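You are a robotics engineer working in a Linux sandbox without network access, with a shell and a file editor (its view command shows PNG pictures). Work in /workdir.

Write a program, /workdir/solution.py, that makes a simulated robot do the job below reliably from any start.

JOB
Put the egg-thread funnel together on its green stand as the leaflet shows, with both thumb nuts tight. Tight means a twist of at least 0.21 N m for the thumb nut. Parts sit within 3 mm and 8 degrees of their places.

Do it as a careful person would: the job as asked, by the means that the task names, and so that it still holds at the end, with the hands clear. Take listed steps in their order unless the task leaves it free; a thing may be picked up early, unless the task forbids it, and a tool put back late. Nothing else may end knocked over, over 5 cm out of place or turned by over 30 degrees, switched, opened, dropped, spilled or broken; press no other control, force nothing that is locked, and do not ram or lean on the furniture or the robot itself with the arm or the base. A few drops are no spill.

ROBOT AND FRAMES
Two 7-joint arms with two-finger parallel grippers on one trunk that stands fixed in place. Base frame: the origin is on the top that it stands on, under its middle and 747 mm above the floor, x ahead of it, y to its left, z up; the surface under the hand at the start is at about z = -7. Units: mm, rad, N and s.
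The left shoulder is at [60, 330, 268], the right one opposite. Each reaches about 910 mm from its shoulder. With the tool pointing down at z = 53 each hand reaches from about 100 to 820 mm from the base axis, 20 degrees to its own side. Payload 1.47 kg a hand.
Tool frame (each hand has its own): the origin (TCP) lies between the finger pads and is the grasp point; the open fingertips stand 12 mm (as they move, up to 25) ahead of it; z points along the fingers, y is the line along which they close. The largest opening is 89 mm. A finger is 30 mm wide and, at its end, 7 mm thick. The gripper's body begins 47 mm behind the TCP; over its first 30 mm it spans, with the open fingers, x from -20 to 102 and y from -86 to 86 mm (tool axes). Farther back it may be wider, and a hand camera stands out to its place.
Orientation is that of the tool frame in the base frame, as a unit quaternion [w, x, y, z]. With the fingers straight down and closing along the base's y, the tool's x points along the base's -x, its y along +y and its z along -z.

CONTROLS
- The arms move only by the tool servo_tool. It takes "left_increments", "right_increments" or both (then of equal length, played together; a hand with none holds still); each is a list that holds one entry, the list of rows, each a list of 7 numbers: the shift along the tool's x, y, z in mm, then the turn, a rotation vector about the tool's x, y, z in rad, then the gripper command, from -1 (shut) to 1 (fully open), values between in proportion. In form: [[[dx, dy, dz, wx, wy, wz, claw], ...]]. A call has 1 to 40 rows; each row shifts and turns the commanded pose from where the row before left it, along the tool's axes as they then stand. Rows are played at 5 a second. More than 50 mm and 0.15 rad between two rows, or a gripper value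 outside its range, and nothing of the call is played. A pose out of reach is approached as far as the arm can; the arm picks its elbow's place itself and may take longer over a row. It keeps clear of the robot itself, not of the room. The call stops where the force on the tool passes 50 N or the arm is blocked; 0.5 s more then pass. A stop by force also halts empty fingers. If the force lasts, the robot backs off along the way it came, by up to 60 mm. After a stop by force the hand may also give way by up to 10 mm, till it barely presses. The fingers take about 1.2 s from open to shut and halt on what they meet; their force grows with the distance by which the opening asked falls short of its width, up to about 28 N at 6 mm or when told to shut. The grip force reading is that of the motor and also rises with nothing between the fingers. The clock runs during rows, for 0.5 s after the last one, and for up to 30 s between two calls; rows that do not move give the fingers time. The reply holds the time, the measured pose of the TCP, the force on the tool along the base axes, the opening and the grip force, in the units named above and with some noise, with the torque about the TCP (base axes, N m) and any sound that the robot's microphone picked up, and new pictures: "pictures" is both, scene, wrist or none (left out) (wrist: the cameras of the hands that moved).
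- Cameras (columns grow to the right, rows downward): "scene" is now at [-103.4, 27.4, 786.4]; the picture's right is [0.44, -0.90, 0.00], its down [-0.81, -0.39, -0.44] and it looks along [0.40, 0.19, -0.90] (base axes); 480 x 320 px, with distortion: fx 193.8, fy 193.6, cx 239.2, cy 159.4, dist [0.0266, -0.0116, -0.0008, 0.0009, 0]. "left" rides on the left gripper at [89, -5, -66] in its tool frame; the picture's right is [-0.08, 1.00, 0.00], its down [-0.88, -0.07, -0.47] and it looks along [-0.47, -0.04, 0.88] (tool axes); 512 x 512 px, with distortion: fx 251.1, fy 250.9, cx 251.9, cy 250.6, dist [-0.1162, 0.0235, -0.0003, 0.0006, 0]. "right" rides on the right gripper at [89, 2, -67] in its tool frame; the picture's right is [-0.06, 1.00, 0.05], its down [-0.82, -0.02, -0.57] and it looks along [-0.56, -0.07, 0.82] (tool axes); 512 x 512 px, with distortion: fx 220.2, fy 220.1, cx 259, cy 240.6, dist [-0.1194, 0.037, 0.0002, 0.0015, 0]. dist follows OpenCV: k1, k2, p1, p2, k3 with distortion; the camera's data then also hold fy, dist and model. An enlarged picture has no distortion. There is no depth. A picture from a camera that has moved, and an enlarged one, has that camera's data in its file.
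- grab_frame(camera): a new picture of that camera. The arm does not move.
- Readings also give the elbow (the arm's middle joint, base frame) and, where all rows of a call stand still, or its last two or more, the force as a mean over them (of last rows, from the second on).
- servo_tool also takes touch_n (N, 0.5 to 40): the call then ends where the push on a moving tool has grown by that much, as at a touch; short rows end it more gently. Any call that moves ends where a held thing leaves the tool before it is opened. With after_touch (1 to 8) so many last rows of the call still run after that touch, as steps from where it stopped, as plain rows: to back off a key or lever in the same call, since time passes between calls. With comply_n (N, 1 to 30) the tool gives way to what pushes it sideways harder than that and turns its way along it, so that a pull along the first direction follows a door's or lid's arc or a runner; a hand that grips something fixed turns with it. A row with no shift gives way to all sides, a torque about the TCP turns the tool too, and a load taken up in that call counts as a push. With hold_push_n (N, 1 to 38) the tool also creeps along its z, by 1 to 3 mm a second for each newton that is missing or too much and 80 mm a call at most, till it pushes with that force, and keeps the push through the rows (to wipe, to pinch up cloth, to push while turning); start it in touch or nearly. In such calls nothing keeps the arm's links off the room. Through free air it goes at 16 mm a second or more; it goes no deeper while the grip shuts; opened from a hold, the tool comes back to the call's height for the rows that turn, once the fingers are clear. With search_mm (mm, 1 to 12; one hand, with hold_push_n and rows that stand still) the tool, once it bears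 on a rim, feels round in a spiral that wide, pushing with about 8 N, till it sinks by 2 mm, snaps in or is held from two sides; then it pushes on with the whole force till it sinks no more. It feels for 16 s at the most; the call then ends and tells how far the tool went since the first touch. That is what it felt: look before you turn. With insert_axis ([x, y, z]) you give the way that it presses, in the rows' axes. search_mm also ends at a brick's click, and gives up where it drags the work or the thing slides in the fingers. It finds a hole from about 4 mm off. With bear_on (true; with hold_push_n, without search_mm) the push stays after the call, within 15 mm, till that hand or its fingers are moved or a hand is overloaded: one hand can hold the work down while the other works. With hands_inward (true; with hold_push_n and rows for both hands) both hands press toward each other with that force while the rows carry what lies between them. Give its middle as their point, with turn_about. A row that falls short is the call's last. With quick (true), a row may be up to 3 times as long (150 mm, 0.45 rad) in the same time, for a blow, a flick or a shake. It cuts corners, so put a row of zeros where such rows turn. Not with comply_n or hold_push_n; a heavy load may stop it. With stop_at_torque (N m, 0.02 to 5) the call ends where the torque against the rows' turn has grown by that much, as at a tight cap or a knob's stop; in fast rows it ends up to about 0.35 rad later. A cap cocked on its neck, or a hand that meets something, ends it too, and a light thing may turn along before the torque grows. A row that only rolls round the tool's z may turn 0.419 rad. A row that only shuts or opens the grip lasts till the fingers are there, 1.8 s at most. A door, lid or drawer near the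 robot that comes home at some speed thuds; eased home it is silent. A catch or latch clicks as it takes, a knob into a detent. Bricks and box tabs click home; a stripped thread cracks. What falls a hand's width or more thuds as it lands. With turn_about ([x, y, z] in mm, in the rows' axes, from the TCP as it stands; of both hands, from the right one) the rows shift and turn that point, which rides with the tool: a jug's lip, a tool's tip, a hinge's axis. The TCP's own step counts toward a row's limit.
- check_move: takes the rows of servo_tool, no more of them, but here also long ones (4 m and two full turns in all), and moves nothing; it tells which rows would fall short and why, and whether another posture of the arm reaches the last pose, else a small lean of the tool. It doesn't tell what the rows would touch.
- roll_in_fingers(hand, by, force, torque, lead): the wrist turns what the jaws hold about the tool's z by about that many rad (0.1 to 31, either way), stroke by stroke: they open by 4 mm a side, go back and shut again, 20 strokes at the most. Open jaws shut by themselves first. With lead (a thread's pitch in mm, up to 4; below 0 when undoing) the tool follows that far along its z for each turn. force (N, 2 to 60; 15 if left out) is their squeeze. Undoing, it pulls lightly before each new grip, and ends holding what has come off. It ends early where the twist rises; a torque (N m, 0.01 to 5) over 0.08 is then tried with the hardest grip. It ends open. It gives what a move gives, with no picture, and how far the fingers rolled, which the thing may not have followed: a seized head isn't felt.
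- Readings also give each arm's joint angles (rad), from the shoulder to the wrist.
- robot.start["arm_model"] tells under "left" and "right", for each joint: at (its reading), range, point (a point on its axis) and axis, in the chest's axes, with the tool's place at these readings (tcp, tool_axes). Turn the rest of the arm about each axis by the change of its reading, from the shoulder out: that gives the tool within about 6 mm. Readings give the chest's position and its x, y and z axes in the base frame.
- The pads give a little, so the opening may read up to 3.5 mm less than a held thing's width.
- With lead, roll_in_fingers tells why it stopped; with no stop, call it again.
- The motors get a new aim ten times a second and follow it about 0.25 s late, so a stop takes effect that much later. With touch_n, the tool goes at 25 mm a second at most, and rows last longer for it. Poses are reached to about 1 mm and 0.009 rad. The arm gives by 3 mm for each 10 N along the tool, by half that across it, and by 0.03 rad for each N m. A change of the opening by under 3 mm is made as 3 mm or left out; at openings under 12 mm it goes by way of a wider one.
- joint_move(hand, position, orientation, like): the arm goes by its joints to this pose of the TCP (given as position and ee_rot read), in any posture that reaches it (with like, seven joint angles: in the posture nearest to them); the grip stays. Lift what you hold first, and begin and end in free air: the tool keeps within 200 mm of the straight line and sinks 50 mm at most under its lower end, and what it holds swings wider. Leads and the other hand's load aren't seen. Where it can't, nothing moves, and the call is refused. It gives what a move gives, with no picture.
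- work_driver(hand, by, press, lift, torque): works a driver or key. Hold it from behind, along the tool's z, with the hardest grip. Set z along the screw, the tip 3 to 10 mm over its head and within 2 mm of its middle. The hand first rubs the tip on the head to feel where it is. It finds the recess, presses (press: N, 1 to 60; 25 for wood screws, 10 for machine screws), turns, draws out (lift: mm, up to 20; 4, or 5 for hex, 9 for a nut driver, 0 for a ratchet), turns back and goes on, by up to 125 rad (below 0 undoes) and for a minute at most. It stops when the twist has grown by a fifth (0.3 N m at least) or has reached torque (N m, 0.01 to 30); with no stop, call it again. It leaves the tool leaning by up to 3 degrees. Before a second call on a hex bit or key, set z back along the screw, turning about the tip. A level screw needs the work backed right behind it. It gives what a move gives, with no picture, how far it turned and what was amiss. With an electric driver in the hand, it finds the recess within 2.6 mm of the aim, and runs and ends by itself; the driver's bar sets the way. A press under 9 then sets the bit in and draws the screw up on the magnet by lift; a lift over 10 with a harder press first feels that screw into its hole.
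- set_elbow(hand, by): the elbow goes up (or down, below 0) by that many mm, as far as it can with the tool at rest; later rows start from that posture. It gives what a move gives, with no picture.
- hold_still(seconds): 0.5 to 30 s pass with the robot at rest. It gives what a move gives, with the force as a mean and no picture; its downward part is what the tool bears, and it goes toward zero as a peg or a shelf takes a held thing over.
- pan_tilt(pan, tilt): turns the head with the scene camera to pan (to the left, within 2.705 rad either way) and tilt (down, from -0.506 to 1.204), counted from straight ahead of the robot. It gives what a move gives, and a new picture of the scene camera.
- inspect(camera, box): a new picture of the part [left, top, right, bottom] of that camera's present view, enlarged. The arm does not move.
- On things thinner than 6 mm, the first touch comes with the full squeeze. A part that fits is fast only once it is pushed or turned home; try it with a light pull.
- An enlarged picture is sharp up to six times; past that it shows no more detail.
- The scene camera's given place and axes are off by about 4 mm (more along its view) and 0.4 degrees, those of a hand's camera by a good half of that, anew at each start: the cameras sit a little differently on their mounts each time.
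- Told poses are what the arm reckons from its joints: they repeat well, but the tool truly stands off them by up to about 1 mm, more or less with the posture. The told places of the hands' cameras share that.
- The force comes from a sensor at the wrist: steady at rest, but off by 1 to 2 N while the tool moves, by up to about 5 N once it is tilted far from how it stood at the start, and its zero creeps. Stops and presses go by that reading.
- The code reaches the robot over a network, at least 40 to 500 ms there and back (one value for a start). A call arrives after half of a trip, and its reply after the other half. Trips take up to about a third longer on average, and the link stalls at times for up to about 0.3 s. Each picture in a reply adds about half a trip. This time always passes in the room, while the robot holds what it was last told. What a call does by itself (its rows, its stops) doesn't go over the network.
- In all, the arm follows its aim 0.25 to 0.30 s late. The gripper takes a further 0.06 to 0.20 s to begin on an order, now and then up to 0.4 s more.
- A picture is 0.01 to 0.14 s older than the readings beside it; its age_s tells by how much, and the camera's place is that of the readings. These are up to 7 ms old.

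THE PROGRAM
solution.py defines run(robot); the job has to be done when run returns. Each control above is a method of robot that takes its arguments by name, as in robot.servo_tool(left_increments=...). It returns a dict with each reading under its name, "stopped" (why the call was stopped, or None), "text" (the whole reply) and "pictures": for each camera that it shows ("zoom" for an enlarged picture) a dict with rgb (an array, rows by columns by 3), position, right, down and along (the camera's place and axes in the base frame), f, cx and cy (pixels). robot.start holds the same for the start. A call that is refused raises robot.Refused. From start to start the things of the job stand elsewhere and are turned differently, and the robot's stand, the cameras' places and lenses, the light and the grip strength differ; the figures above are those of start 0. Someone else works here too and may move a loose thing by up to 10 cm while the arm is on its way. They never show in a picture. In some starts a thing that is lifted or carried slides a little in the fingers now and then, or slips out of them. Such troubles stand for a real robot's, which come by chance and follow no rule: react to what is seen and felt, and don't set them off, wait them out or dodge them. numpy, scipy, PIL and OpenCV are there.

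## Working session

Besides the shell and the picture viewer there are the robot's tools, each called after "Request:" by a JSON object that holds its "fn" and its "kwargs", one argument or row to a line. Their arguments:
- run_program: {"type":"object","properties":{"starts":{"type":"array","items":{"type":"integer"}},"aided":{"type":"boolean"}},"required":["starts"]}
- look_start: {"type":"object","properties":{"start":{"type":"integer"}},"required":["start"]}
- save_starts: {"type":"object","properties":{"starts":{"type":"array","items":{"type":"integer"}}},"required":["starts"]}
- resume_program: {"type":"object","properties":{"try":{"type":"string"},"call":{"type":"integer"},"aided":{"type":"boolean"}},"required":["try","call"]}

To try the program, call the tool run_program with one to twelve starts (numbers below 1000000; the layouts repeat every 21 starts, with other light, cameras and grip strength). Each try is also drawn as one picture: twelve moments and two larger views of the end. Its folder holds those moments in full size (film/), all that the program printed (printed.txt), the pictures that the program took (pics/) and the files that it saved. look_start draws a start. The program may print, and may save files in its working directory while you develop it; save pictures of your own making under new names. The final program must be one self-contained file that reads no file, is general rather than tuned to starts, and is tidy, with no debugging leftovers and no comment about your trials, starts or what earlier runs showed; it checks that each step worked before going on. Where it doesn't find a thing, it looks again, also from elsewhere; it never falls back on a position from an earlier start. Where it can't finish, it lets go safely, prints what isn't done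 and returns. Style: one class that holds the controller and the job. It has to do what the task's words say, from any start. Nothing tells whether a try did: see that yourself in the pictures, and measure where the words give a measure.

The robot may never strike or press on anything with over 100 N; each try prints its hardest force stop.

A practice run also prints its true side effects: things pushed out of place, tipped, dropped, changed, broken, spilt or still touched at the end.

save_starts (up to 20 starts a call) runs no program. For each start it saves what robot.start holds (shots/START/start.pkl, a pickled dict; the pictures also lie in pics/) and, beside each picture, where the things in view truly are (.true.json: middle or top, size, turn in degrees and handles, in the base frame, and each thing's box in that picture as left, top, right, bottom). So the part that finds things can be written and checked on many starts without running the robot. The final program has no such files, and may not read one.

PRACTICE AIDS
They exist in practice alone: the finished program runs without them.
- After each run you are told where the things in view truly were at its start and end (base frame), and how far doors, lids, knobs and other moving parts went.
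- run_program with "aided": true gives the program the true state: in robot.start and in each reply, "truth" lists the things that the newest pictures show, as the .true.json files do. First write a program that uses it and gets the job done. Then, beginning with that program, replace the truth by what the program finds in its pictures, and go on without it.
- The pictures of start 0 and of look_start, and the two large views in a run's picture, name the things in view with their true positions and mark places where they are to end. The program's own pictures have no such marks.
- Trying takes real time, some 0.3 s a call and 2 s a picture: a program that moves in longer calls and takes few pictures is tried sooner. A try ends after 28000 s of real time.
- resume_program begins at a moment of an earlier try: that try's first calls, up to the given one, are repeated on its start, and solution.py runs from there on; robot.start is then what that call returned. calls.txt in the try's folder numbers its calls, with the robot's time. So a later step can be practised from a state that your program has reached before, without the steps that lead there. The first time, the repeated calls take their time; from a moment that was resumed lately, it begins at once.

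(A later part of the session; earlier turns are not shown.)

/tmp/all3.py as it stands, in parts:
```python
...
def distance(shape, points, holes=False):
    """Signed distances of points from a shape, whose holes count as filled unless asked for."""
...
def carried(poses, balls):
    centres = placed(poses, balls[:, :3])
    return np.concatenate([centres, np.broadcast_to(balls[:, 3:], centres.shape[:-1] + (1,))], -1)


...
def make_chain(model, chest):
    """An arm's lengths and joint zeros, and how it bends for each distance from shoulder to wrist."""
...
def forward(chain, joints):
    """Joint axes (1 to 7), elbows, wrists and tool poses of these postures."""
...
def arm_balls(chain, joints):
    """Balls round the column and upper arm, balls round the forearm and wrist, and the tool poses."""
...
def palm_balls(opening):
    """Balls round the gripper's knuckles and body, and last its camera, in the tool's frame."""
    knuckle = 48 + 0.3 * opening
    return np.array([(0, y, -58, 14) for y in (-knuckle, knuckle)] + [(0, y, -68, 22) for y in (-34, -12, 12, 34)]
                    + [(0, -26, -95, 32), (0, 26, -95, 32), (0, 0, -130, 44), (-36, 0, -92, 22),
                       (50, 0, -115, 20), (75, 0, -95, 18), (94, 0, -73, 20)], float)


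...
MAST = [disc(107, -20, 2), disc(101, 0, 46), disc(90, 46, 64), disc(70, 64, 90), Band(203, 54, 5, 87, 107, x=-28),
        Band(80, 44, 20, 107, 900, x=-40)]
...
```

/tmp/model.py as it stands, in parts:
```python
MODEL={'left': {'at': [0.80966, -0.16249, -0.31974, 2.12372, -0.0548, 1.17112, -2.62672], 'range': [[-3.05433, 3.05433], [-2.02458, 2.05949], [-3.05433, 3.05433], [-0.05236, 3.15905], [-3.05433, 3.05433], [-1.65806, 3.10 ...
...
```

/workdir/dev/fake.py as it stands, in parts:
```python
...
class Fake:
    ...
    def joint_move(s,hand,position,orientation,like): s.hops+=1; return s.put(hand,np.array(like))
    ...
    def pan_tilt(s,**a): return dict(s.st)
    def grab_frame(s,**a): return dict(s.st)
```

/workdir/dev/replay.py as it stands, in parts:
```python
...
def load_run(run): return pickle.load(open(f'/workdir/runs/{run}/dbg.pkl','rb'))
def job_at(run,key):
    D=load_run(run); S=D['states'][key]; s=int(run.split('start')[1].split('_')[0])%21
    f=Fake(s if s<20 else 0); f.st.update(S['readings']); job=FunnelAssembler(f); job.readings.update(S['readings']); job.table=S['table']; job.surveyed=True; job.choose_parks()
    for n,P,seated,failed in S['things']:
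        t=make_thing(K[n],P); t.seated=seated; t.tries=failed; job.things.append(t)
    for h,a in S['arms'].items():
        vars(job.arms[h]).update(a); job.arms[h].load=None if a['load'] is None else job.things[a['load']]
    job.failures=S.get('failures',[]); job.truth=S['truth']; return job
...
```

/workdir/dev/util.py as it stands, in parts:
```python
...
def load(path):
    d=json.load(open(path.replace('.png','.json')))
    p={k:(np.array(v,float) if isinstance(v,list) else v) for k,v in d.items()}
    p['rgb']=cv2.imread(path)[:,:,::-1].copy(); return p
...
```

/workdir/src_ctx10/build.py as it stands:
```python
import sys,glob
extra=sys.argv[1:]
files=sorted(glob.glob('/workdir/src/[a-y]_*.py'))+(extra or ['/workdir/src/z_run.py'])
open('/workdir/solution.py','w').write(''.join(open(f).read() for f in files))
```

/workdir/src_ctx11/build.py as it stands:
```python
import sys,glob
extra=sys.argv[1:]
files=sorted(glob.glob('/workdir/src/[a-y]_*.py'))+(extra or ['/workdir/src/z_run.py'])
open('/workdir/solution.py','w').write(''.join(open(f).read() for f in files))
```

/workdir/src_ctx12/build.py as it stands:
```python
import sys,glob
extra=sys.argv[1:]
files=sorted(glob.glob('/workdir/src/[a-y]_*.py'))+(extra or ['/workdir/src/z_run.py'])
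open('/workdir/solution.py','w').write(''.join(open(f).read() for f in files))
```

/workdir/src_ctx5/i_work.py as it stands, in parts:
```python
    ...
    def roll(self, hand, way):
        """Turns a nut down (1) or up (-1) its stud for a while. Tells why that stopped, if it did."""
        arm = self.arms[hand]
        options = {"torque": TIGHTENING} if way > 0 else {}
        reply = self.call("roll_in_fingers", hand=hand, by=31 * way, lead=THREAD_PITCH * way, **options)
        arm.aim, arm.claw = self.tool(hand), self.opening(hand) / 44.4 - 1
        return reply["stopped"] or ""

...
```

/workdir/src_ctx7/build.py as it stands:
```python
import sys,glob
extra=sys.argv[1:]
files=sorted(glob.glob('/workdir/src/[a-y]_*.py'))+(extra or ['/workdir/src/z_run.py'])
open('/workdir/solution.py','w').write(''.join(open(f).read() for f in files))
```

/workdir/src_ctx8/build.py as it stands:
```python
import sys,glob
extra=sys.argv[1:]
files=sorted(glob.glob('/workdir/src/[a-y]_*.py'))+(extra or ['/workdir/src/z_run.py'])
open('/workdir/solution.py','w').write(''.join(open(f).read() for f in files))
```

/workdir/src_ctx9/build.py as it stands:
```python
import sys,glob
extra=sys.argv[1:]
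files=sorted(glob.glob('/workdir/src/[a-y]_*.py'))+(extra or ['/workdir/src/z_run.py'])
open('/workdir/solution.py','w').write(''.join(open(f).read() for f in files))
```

Request:
{"fn": "run_program", "kwargs": {
  "starts": [382,386,381],
  "aided": true
}}

```text
start 382: the program ran to its end; ended at 1170 s after 645 calls; force stops 0; side effects: none; picture: runs/072_start382/film.png
truly, at the start (base frame, mm): drip pan middle [445.0, -166.0, 11.0], turned 18.0 degrees; spout plate middle [188.0, 524.0, 20.0], turned 83.0 degrees; gasket middle [282.0, 527.0, 18.0], turned 95.0 degrees; copper funnel middle [495.0, 442.0, 28.0], turned -118.0 degrees; brass spout middle [198.0, 345.0, 3.0], turned 29.0 degrees; brass spout middle [273.0, -267.0, 3.0], turned -102.0 degrees; brass spout middle [410.0, 213.0, 3.0], turned -80.0 degrees; brass spout middle [64.0, -172.0, 3.0], turned -98.0 degrees; brass spout middle [122.0, -216.0, 3.0], turned 97.0 degrees; yolk sieve middle [434.0, 52.0, 16.0], turned -109.0 degrees; funnel lid middle [312.0, -65.0, 14.0], turned -85.0 degrees; thumb nut middle [169.0, -44.0, 8.0], turned -155.0 degrees; thumb nut middle [334.0, -221.0, 8.0], turned -131.0 degrees; funnel stand middle [298.0, 200.0, 57.0], turned -96.0 degrees; leaflet middle [686.0, 236.0, 130.0], turned -102.0 degrees; plate rest middle [241.0, 522.0, 7.0], turned -86.0 degrees
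truly, at the end (base frame, mm): drip pan middle [298.0, 199.0, 25.0], turned 84.0 degrees; spout plate middle [298.0, 200.0, 97.0], turned 84.0 degrees; gasket middle [297.0, 199.0, 102.0], turned -96.0 degrees; copper funnel middle [298.0, 200.0, 134.0], turned -96.0 degrees; yolk sieve middle [299.0, 199.0, 157.0], turned -97.0 degrees; funnel lid middle [299.0, 199.0, 184.0], turned -97.0 degrees; thumb nut middle [286.0, 94.0, 117.0], turned -143.0 degrees; thumb nut middle [310.0, 305.0, 117.0], turned 162.0 degrees
Trying again: the drip pan isn't in the fingers.
Trying again: the drip pan has slid in the fingers.
Trying again: no free way for the right arm.
Trying again: no free way for the left arm.
The funnel is together.
calls 643 clock 1170.1

start 386: the program ran to its end; ended at 1127 s after 590 calls; force stops 0; side effects: none; picture: runs/072_start386/film.png
truly, at the start (base frame, mm): drip pan middle [300.0, -143.0, 5.0], turned -100.0 degrees; spout plate middle [209.0, 476.0, 14.0], turned -138.0 degrees; gasket middle [277.0, 413.0, 12.0], turned -140.0 degrees; copper funnel middle [481.0, 422.0, 22.0], turned -103.0 degrees; brass spout middle [473.0, 155.0, -3.0], turned 46.0 degrees; brass spout middle [402.0, -227.0, -3.0], turned -170.0 degrees; brass spout middle [57.0, -227.0, -3.0], turned -108.0 degrees; brass spout middle [135.0, -50.0, -3.0], turned 80.0 degrees; brass spout middle [494.0, -5.0, -3.0], turned -135.0 degrees; yolk sieve middle [397.0, -67.0, 10.0], turned -81.0 degrees; funnel lid middle [423.0, -368.0, 8.0], turned 1.0 degrees; thumb nut middle [517.0, -222.0, 2.0], turned 31.0 degrees; thumb nut middle [463.0, -166.0, 2.0], turned 153.0 degrees; funnel stand middle [292.0, 104.0, 51.0],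 turned -100.0 degrees; leaflet middle [655.0, 51.0, 124.0], turned -103.0 degrees; spout rack middle [211.0, -151.0, 18.0], turned -100.0 degrees
truly, at the end (base frame, mm): drip pan middle [292.0, 104.0, 19.0], turned -100.0 degrees; spout plate middle [292.0, 104.0, 91.0], turned 80.0 degrees; gasket middle [292.0, 104.0, 96.0], turned 80.0 degrees; copper funnel middle [293.0, 104.0, 128.0], turned 80.0 degrees; brass spout middle [300.0, 149.0, 85.0], turned -70.0 degrees; brass spout middle [285.0, 59.0, 85.0], turned -84.0 degrees; brass spout middle [292.0, 104.0, 85.0], turned 50.0 degrees; brass spout middle [296.0, 126.0, 85.0], turned -76.0 degrees; brass spout middle [288.0, 81.0, 85.0], turned -80.0 degrees; yolk sieve middle [293.0, 104.0, 151.0], turned 80.0 degrees; funnel lid middle [293.0, 104.0, 178.0], turned 80.0 degrees; thumb nut middle [310.0, 208.0, 111.0], turned -169.0 degrees; thumb nut middle [273.0, 0.0, 111.0], turned -62.0 degrees
The funnel is together.
calls 590 clock 1126.8

start 381: the program ran to its end; ended at 1526 s after 731 calls; force stops 0; side effects: none; picture: runs/072_start381/film.png
truly, at the start (base frame, mm): drip pan middle [405.0, 161.0, 8.0], turned 73.0 degrees; spout plate middle [271.0, 557.0, 17.0], turned 59.0 degrees; gasket middle [342.0, 500.0, 15.0], turned -124.0 degrees; copper funnel middle [485.0, 381.0, 25.0], turned -98.0 degrees; brass spout middle [387.0, -83.0, 1.0], turned 176.0 degrees; brass spout middle [329.0, -103.0, 1.0], turned -42.0 degrees; brass spout middle [335.0, -167.0, 1.0], turned 27.0 degrees; brass spout middle [65.0, -151.0, 1.0], turned -75.0 degrees; brass spout middle [451.0, 89.0, 1.0], turned 7.0 degrees; yolk sieve middle [280.0, -56.0, 13.0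], turned 74.0 degrees; funnel lid middle [107.0, 96.0, 11.0], turned -104.0 degrees; thumb nut middle [95.0, -250.0, 5.0], turned -79.0 degrees; thumb nut middle [203.0, -257.0, 5.0], turned -49.0 degrees; spout rack middle [186.0, -79.0, 13.0], turned -107.0 degrees; funnel stand middle [281.0, 198.0, 54.0], turned -103.0 degrees; leaflet middle [624.0, 140.0, 128.0], turned -98.0 degrees
truly, at the end (base frame, mm): drip pan middle [282.0, 197.0, 22.0], turned -103.0 degrees; spout plate middle [281.0, 199.0, 94.0], turned -103.0 degrees; gasket middle [281.0, 198.0, 100.0], turned -103.0 degrees; copper funnel middle [281.0, 199.0, 132.0], turned 77.0 degrees; brass spout middle [281.0, 199.0, 89.0], turned -51.0 degrees; brass spout middle [276.0, 177.0, 89.0], turned 16.0 degrees; yolk sieve middle [281.0, 199.0, 155.0], turned 77.0 degrees; funnel lid middle [281.0, 200.0, 182.0], turned -103.0 degrees; thumb nut middle [257.0, 95.0, 115.0], turned 12.0 degrees; thumb nut middle [305.0, 302.0, 115.0], turned -94.0 degrees; plate rest middle [311.0, 528.0, 4.0], turned -132.0 degrees
Trying again: the left arm was stopped: stopped (left hand): the held thing left the tool; the commanded pose is now the measured one.
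Trying again: the spout isn't in the fingers.
Trying again: no free way for the left arm.
Trying again: the left arm was stopped: stopped (left hand): the held thing left the tool; the commanded pose is now the measured one.
Trying again: the spout isn't in the fingers.
Trying again: no free way for the left arm.
Trying again: the funnel isn't where it was.
Trying again: the left arm refuses its way.
Trying again: the left arm refuses its way.
The funnel is together.
calls 725 clock 1526.2
```

```bash
cd /workdir && cat runs/0{65,69,72}_*/log.txt | grep REFUSED | cut -d' ' -f2- | sed 's/[0-9]\+/N/g' | sort | uniq -c | sort -rn | head; grep -n -B3 -A2 'ERROR.*\(refuses\|free way\)' runs/072_start381/log.txt | cut -c1-210; grep -c 'refuses' runs/0{65,69}_*/log.txt | tr '\n' ' '; awk '{printf "%s:%s:%s ",$1,$2,substr($4,1,1)}' runs/071_start386/calls.txt | tr ' ' '\n' | awk -F: '{d=$2-p; p=$2; if(d>7) printf "%s ",$0}'
```

```text
     53   REFUSED joint_move it found no way there; nothing moved
79-258   fit check_seat spout sup 0.82 moved [-1.5 -0.9 -1.2] [ 0.4 -1.5  0. ] err [-0.8  0.3 -0.8] tilt 1.5/0
80-258 do_step spout t 503
81-258 pick spout [  64.6 -150.7    0.9] left p64 c4.8 w32 t 503
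82:262   ERROR no free way for the left arm
83-262 do_step spout t 513
84-262 pick spout [447.2  54.9   0.9] left p64 c5.0 w32 t 513
--
108-318   fit check_seat spout sup 0.80 moved [-0.6 -0.2 -0. ] [ 0.4 -0.8  0. ] err [-0.5 -0.2 -0.5] tilt 0.9/0
109-318 do_step spout t 642
110-318 pick spout [  64.6 -150.7    0.9] left p48 c6.8 w32 t 642
111:319   ERROR no free way for the left arm
112-319 do_step spout t 646
113-319 pick spout [  64.6 -150.7    0.9] left p10 c8.3 w32 t 646
--
165-419   REFUSED joint_move it found no way there; nothing moved
166-420   REFUSED joint_move it found no way there; nothing moved
167-421   REFUSED joint_move it found no way there; nothing moved
168:421   ERROR the left arm refuses its way
169-421 do_step thumb nut t 835
170-421 pick thumb nut [  94.4 -249.8    5.4] left p-23 c5.0 w46 t 835
--
179-439   REFUSED joint_move it found no way there; nothing moved
180-440   REFUSED joint_move it found no way there; nothing moved
181-441   REFUSED joint_move it found no way there; nothing moved
182:441   ERROR the left arm refuses its way
183-441 do_step thumb nut t 900
184-441 pick thumb nut [ 417.9 -214.2    5.5] right p0 c1.3 w46 t 900
runs/065_start357/log.txt:0 runs/065_start358/log.txt:0 runs/065_start359/log.txt:0 runs/065_start360/log.txt:2 runs/065_start361/log.txt:1 runs/065_start362/log.txt:0 runs/065_start363/log.txt:0 runs/065_start364/log.txt:2 runs/065_start365/log.txt:0 runs/065_start366/log.txt:0 runs/065_start367/log.txt:0 runs/065_start368/log.txt:0 runs/069_start369/log.txt:1 runs/069_start370/log.txt:0 runs/069_start371/log.txt:0 runs/069_start372/log.txt:0 runs/069_start373/log.txt:0 runs/069_start374/log.txt:1 runs/069_start375/log.txt:0 runs/069_start376/log.txt:1 50:105.9:j 110:220.6:s 212:402.2:j 213:412.1:j 214:654.1:j 215:665.1:j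 
```

```bash
cd /workdir && sed -n '200,222p' runs/071_start386/calls.txt | tr '\n' ';'; cat > /tmp/probe.py <<'E'


def run(robot):
    import pickle
    np.set_printoptions(precision=2,suppress=True,linewidth=200)
    st=robot.start
    for k in ('left_joint angles','left_position','left_ee_rot','left_elbow','left_grip_width','right_joint angles','right_position'): print(k,st[k])
    q=np.array(st['left_joint angles'])
    ch=make_chain(MODEL['left'],np.array(st['chest position']))
    def go(j):
        T=forward(ch,j)[3][0]
        try:
            r=robot.joint_move(hand='left',position=T[:3,3].tolist(),orientation=np.roll(Rotation.from_matrix(T[:3,:3]).as_quat(),1).tolist(),like=j.tolist()); return np.array(r['left_joint angles'])
        except robot.Refused as e: return str(e)
    r=robot.pan_tilt(pan=0.6,tilt=1.0); robot.grab_frame(camera='left')
    for i in range(7):
        for s in (0.1,-0.1):
            r=go(q+s*np.eye(7)[i]); print(i,s,r, '' if isinstance(r,str) else go(q))
E
python - <<'E'
import pickle
s=pickle.load(open('/workdir/shots/8/start.pkl','rb'))
open('/tmp/model.py','w').write('\n\nMODEL=%r\n'%s['arm_model'])
E
python src/build.py /tmp/model.py /tmp/probe.py
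```

```text
200 362.1 s joint_move;201 363.8 s joint_move;202 365.7 s joint_move;203 367.4 s joint_move;204 371.6 s joint_move;205 371.7 s inspect;206 373.9 s servo_tool;207 374.1 s inspect;208 375.2 s servo_tool;209 377.1 s servo_tool;210 378.6 s servo_tool;211 382.9 s servo_tool;212 402.2 s joint_move;213 412.1 s joint_move;214 654.1 s joint_move;215 665.1 s joint_move;216 667.1 s joint_move;217 669.6 s joint_move;218 672.1 s joint_move;219 674.4 s joint_move;220 676.4 s joint_move;221 678.7 s servo_tool;222 680.9 s servo_tool;
```

Request:
{"fn": "resume_program", "kwargs": {
  "try": "071_start386",
  "call": 213
}}

```text
start 386: the program ran to its end; ended at 411 s after 25 calls; force stops 0; side effects: fios spout is still touched; picture: runs/073_start386/film.png
truly, at the start (base frame, mm): drip pan middle [300.0, -143.0, 5.0], turned -100.0 degrees; spout plate middle [209.0, 476.0, 14.0], turned -138.0 degrees; gasket middle [277.0, 413.0, 12.0], turned -140.0 degrees; copper funnel middle [481.0, 422.0, 22.0], turned -103.0 degrees; brass spout middle [473.0, 155.0, -3.0], turned 46.0 degrees; brass spout middle [402.0, -227.0, -3.0], turned -170.0 degrees; brass spout middle [57.0, -227.0, -3.0], turned -108.0 degrees; brass spout middle [135.0, -50.0, -3.0], turned 80.0 degrees; brass spout middle [494.0, -5.0, -3.0], turned -135.0 degrees; yolk sieve middle [397.0, -67.0, 10.0], turned -81.0 degrees; funnel lid middle [423.0, -368.0, 8.0], turned 1.0 degrees; thumb nut middle [517.0, -222.0, 2.0], turned 31.0 degrees; thumb nut middle [463.0, -166.0, 2.0], turned 153.0 degrees; funnel stand middle [292.0, 104.0, 51.0], turned -100.0 degrees; leaflet middle [655.0, 51.0, 124.0], turned -103.0 degrees; spout rack middle [211.0,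 -151.0, 18.0], turned -100.0 degrees
truly, at the end (base frame, mm): drip pan middle [292.0, 103.0, 19.0], turned 80.0 degrees; spout plate middle [292.0, 104.0, 91.0], turned 80.0 degrees; gasket middle [277.0, 413.0, 12.0], turned -140.0 degrees; copper funnel middle [481.0, 422.0, 22.0], turned -103.0 degrees; brass spout middle [473.0, 155.0, -3.0], turned 46.0 degrees; brass spout middle [-267.0, -308.0, 358.0], turned -112.0 degrees; brass spout middle [135.0, -50.0, -3.0], turned 80.0 degrees; yolk sieve middle [397.0, -67.0, 10.0], turned -81.0 degrees; funnel lid middle [423.0, -368.0, 8.0], turned 1.0 degrees; thumb nut middle [517.0, -222.0, 2.0], turned 31.0 degrees; thumb nut middle [463.0, -166.0, 2.0], turned 153.0 degrees
left_joint angles [2.602, 0.34, -0.459, 1.541, -0.817, 0.77, 2.265]
left_position [-269.6, -278.6, 382.7]
left_ee_rot [0.42, 0.869, -0.179, 0.191]
left_elbow [-50.0, 236.9, 527.8]
left_grip_width 15.1
right_joint angles [-1.543, -0.85, -0.026, 2.149, -0.019, 1.843, 0.033]
right_position [54.5, -529.8, 420.6]
0 0.1 [ 2.66  0.33 -0.4   1.54 -0.84  0.78  2.28] [ 2.58  0.34 -0.42  1.54 -0.83  0.78  2.27]
0 -0.1 it found no way there; nothing moved 
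1 0.1 [ 2.56  0.43 -0.41  1.54 -0.84  0.78  2.28] [ 2.55  0.33 -0.39  1.54 -0.84  0.78  2.27]
1 -0.1 it found no way there; nothing moved 
2 0.1 [ 2.58  0.34 -0.33  1.53 -0.82  0.78  2.27] [ 2.53  0.33 -0.36  1.53 -0.85  0.79  2.27]
2 -0.1 it found no way there; nothing moved 
3 0.1 [ 2.52  0.33 -0.35  1.63 -0.86  0.8   2.29] [ 2.56  0.34 -0.4   1.54 -0.84  0.79  2.27]
3 -0.1 it found no way there; nothing moved 
4 0.1 it found no way there; nothing moved 
4 -0.1 [ 2.57  0.34 -0.42  1.54 -0.93  0.78  2.27] [ 2.55  0.34 -0.4   1.53 -0.84  0.79  2.27]
5 0.1 [ 2.56  0.33 -0.4   1.54 -0.84  0.88  2.27] [ 2.54  0.33 -0.38  1.53 -0.84  0.79  2.27]
5 -0.1 [ 2.53  0.33 -0.37  1.54 -0.86  0.69  2.29] [ 2.53  0.33 -0.37  1.54 -0.86  0.78  2.29]
6 0.1 [ 2.54  0.33 -0.38  1.54 -0.85  0.78  2.38] [ 2.53  0.33 -0.36  1.54 -0.86  0.79  2.28]
6 -0.1 [ 2.52  0.33 -0.35  1.53 -0.87  0.8   2.19] [ 2.52  0.33 -0.36  1.53 -0.86  0.79  2.28]
```

```bash
cd /workdir && export OMP_NUM_THREADS=1 OPENBLAS_NUM_THREADS=1 && cat > dev/t28.py <<'E'
exec(open('/workdir/dev/replay.py').read())
job=job_at('072_start386',[k for k in load_run('072_start386')['states'] if k[1]=='do_step'][2])
def info(h,q):
    inner,outer,tool=arm_balls(job.arms[h].chain,q); B=np.vstack([inner[0,8:],outer[0],carried(tool[0],palm_balls(30))])
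    g=distance(MAST,B[:,:3])-B[:,3]; i=g.argmin(); return 'mast %.0f ball %d %s'%(g[i],i,B[i].round())
q=np.array([2.56,0.34,-0.4,1.54,-0.84,0.78,2.27])
for i in range(5):
    for s in (0.1,-0.1): print(i,s,info('left',q+s*np.eye(7)[i]))
import re
for run in sorted(os.listdir('runs')):
    if run[:3] in('065','069','072'):
        D=load_run(run); L=open(f'runs/{run}/log.txt').read()
        for n in re.findall(r'(\d+)   ERROR the (\w+) arm refuses',L):
            S=D['states'][(int(n[0]),'error')]; q=np.array(S['readings'][n[1]+'_joint angles']); print(run,n,q,info(n[1],q))
G=[]
for run in sorted(os.listdir('runs')):
    if run[:3] in('065','069','072'):
        for n,h,a,like,b in load_run(run)['hops']:
            s=info(h,b)
            if float(s.split()[1])<25: G.append(s)
print(sorted(G,key=lambda s:float(s.split()[1]))[:25])
E
python dev/t28.py
```

```text
0 0.1 mast 94 ball 10 [-164.  128.  562.   50.]
0 -0.1 mast 27 ball 11 [-146.   36.  546.   46.]
1 0.1 mast 69 ball 10 [-166.   91.  532.   50.]
1 -0.1 mast 49 ball 11 [-150.   74.  579.   46.]
2 0.1 mast 82 ball 10 [-158.  118.  560.   50.]
2 -0.1 mast 37 ball 11 [-153.   45.  549.   46.]
3 0.1 mast 59 ball 11 [-172.   56.  524.   46.]
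3 -0.1 mast 64 ball 11 [-175.   62.  567.   46.]
4 0.1 mast 61 ball 11 [-174.   58.  546.   46.]
4 -0.1 mast 61 ball 11 [-174.   58.  546.   46.]
065_start360 ('407', 'left') [ 1.16  0.5   0.15  1.67 -0.09  0.99  2.47] mast 90 ball 8 [ 60. 138. 506.  48.]
065_start360 ('428', 'left') [ 1.18  0.6   0.12  1.58 -0.2   1.    0.57] mast 73 ball 8 [ 66. 114. 484.  48.]
065_start361 ('286', 'left') [ 2.22  0.07  0.12  1.9  -0.36  1.44  1.92] mast 71 ball 31 [-140.  -79.  357.   20.]
065_start364 ('207', 'right') [ 1.13  0.74  0.39  1.45 -0.07  2.17 -2.48] mast 68 ball 8 [ 75. -99. 468.  48.]
065_start364 ('273', 'right') [ 1.38  0.04  0.02  1.88  0.11  1.46 -2.8 ] mast 53 ball 31 [ 68.  33. 354.  20.]
069_start369 ('386', 'left') [ 2.45 -0.15 -0.75  0.5   0.68  1.83  2.65] mast 26 ball 20 [ -7.  61. 891.  14.]
069_start374 ('574', 'left') [ 2.13 -0.08  0.02  2.78 -0.11  1.33  1.82] mast 32 ball 16 [-103.   88.  227.   44.]
069_start376 ('189', 'right') [-1.37 -0.75  0.    2.13  0.01  1.77  0.02] mast 107 ball 6 [  28. -172.  518.   50.]
072_start381 ('421', 'left') [ 1.03  0.42  0.25  1.73 -0.15  1.02  0.95] mast 112 ball 8 [ 68. 159. 521.  48.]
072_start381 ('441', 'left') [1.15 0.63 0.07 1.52 0.06 1.02 1.49] mast 76 ball 8 [ 79. 107. 476.  48.]
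['mast 10 ball 13 [ 47.  26. 274.  42.]', 'mast 11 ball 13 [ 53.  -3. 351.  42.]', 'mast 14 ball 13 [ 27. -62. 360.  42.]', 'mast 16 ball 12 [ 58. -44. 410.  52.]', 'mast 16 ball 12 [ 57. -44. 411.  52.]', 'mast 19 ball 13 [ 37. -60. 358.  42.]', 'mast 20 ball 13 [ 59.  24. 363.  42.]', 'mast 21 ball 13 [ 61.  22. 359.  42.]', 'mast 22 ball 13 [ 60.  25. 363.  42.]', 'mast 22 ball 12 [ 60. -52. 410.  52.]', 'mast 23 ball 16 [ 35.  70. 328.  44.]', 'mast 23 ball 13 [ 55.  41. 572.  42.]', 'mast 24 ball 11 [ 70.   6. 422.  46.]', 'mast 24 ball 13 [ 65.  17. 271.  42.]']
```

```bash
cd /workdir && ls runs | cut -d_ -f1 | uniq | tr '\n' ' '; grep -h 'fit find_again' runs/0[5-7]*/log.txt | grep -v 'spout sup\|thumb nut' | cut -c1-150 | head -50; df -h /workdir | tail -1
```

```text
002 003 004 006 007 008 009 010 011 012 013 014 015 016 017 018 019 020 021 022 023 024 025 026 027 028 030 031 032 033 034 035 036 037 038 039 040 041 042 043 044 045 046 047 048 049 050 051 052 053 054 055 056 057 058 059 060 061 062 063 064 065 066 067 068 069 070 071 072 073 134   fit find_again spout plate sup 0.80 moved [0.7 0.  0.8] [ 1.2  1.8 -0. ] err [ 0.5  0.3 -0.5] tilt 0.8/0
126   fit find_again drip pan sup 0.79 moved [-1.  -0.6  3.5] [-0.4  0.   0. ] err [-0.6 -1.6  3. ] tilt 0.4/0
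187   fit find_again spout plate sup 0.78 moved [ 1.1  0.7 -2.2] [0.9 1.8 0.3] err [ 0.6 -0.4  1.3] tilt 1.0/0
206   fit find_again spout plate sup 0.75 moved [ 0.3  0.1 -0. ] [-0.  -0.7  0. ] err [ 0.7 -0.3  0.7] tilt 0.4/0
226   fit find_again spout plate sup 0.78 moved [ 0.2 -0.1  1.4] [ 0.1 -0.1  0.1] err [ 0.6 -0.6  1.9] tilt 0.1/0
260   fit find_again spout plate sup 0.81 moved [0.2 0.3 0.4] [-0.4  1.4  0.5] err [ 0.5 -0.2  0.9] tilt 0.5/0
281   fit find_again spout plate sup 0.74 moved [-0.1 -0.5  0.4] [-1.5  1.9  0.3] err [ 0.9 -1.1 -0.1] tilt 1.1/0
300   fit find_again spout plate sup 0.76 moved [0.7 0.6 1.2] [-1.   2.4  0. ] err [ 0.9 -0.1  1.6] tilt 1.6/0
321   fit find_again spout plate sup 0.79 moved [ 0.1  0.1 -0.1] [ 1.1 -2.4  0.1] err [-0.1 -0.6  0.5] tilt 2.7/0
342   fit find_again spout plate sup 0.74 moved [0.1 0.3 2.7] [-0.5  2.   0.1] err [ 0.2 -0.4  2.5] tilt 0.9/0
365   fit find_again spout plate sup 0.73 moved [ 0.5  0.3 -1.2] [-0.1 -0.3 -0. ] err [ 1.1 -0.4 -1.1] tilt 2.6/0
388   fit find_again spout plate sup 0.75 moved [-1.1  0.4  1.1] [-0.4 -0.3  0. ] err [-0.3 -0.6  1.9] tilt 1.5/0
421   fit find_again spout plate sup 0.75 moved [-0.6 -0.6 -0.7] [-1.5  2.7  0.1] err [-0.3 -1.1 -0.9] tilt 0.5/0
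814   fit find_again gasket sup 0.87 moved [-0.  -0.   0.8] [-0.2  0.6  0.2] err [ 0.2 -0.5  0.1] tilt 0.7/0
1076   fit find_again sieve sup 0.79 moved [-0.1  0.1  1.5] [0.6 0.6 0. ] err [ 0.4 -0.1  2.1] tilt 0.8/0
98   fit find_again drip pan sup 0.86 moved [-1.3 -0.5  2.1] [0.4 0.4 1. ] err [-1.5  0.4  1.1] tilt 0.6/0
162   fit find_again drip pan sup 0.69 moved [-0.7  0.9  0.6] [ 0.   0.6 -0. ] err [ 0.1 -1.1  2.8] tilt 0.6/0
663   fit find_again gasket sup 0.89 moved [ 1.  -0.4  0.4] [ 0.1 -1.1  0.2] err [ 1.9 -0.6 -0.4] tilt 0.8/0
704   fit find_again gasket sup 0.84 moved [-0.4 -0.1 -0.3] [1.3 4.2 0. ] err [-0.1 -0.6 -0.6] tilt 25.3/157
731   fit find_again gasket sup 0.87 moved [ 0.8 -0.4  3.2] [1.3 6.  0.1] err [-0.8 -1.3  0.8] tilt 19.8/161
629   fit find_again lid sup 0.63 moved [ 0.1 -0.9  3.5] [ 0.4 -0.2 -0. ] err [ 0.1 -0.1  0.6] tilt 0.4/0
127   fit find_again drip pan sup 0.62 moved [-1.1 -1.6  1. ] [-1.7  0.7  0.7] err [-0.3 -0.4  1.6] tilt 16.6/16
165   fit find_again drip pan sup 0.61 moved [-0.3  0.1 -5.6] [0.1 3.5 0. ] err [-0.2 -0.2  1.7] tilt 0.2/0
636   fit find_again lid sup 0.66 moved [0.5 0.6 3.1] [0.2 0.6 0. ] err [ 1.2 -0.3  1.1] tilt 0.6/0
705   fit find_again gasket sup 0.88 moved [0.8 1.  0. ] [ 0.4  0.1 -0. ] err [0.9 0.  0.9] tilt 0.2/0
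666   fit find_again lid sup 0.73 moved [-0.5 -0.3  2.4] [-0.1  0.   0.1] err [ 1.8 -0.  -0. ] tilt 0.1/0
111   fit find_again drip pan sup 0.77 moved [ 0.6 -3.   3.3] [-1.8 -7.3  0.7] err [ 1.3 -0.3  3.4] tilt 4.4/4
110   fit find_again drip pan sup 0.90 moved [-1.5  0.4  0.7] [ 0.2  0.3 -1. ] err [-1.4  1.5  0.6] tilt 0.4/0
319   fit find_again gasket sup 0.84 moved [0.5 0.6 1.9] [-0.   1.1  0. ] err [0.9 0.7 1.8] tilt 1.6/0
119   fit find_again drip pan sup 0.85 moved [-0.4 -2.6 -6. ] [ 0.9 -2.1  0. ] err [-1.6 -0.5  0.1] tilt 0.7/0
840   fit find_again sieve sup 0.67 moved [0.5 0.1 0.5] [ 0. -0. -0.] err [ 0.4 -0.2  1.2] tilt 0.0/0
880   fit find_again sieve sup 0.68 moved [-1.1 -0.4 -0.4] [0.  0.8 0.1] err [-1.8 -0.9  0.2] tilt 0.8/0
715   fit find_again lid sup 0.69 moved [ 1.6 -1.2  0.4] [0.7 3.5 0.3] err [-0.1 -0.8 -1.7] tilt 3.6/0
742   fit find_again lid sup 0.51 moved [ 2.  -1.1  2.4] [-0.1 -0.3  0. ] err [ 0.2 -1.1 -0.5] tilt 0.3/0
748   fit find_again lid sup 0.43 moved [ 4.6 -2.  -3.2] [4.2 6.1 3.1] err [-166.2  -21.1    4.4] tilt 5.0/0
759   fit find_again lid sup 0.20 moved [ 4.8 -0.4 -0.1] [-4.5 -5.2 -0. ] err [-156.2  -17.7   44. ] tilt 14.7/0
768   fit find_again lid sup 0.26 moved [ 3.8 -0.6  3.2] [ 0.5 -2.2  0.8] err [-168.4  -85.    12.2] tilt 1.3/0
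775   fit find_again lid sup 0.16 moved [ 1.  -1.5  1.3] [-4.7 -5.5 -3. ] err [-136.1   38.   101.1] tilt 7.4/0
820   fit find_again lid sup 0.69 moved [-0.1  0.4 -0.2] [0.2 1.1 0.1] err [-1.2  0.1 -1.7] tilt 1.1/0
390   fit find_again funnel sup 0.85 moved [-0.2 -0.5  1.8] [ 0.2  0.5 -0. ] err [ 0.2 -0.2  1.2] tilt 0.1/0
120   fit find_again drip pan sup 0.83 moved [1.8 0.8 4.6] [ 5.9 -2.9 -0.1] err [1.2 1.8 4.7] tilt 1.1/0
/dev/vda        252G  6.7G   75G   9% /
```

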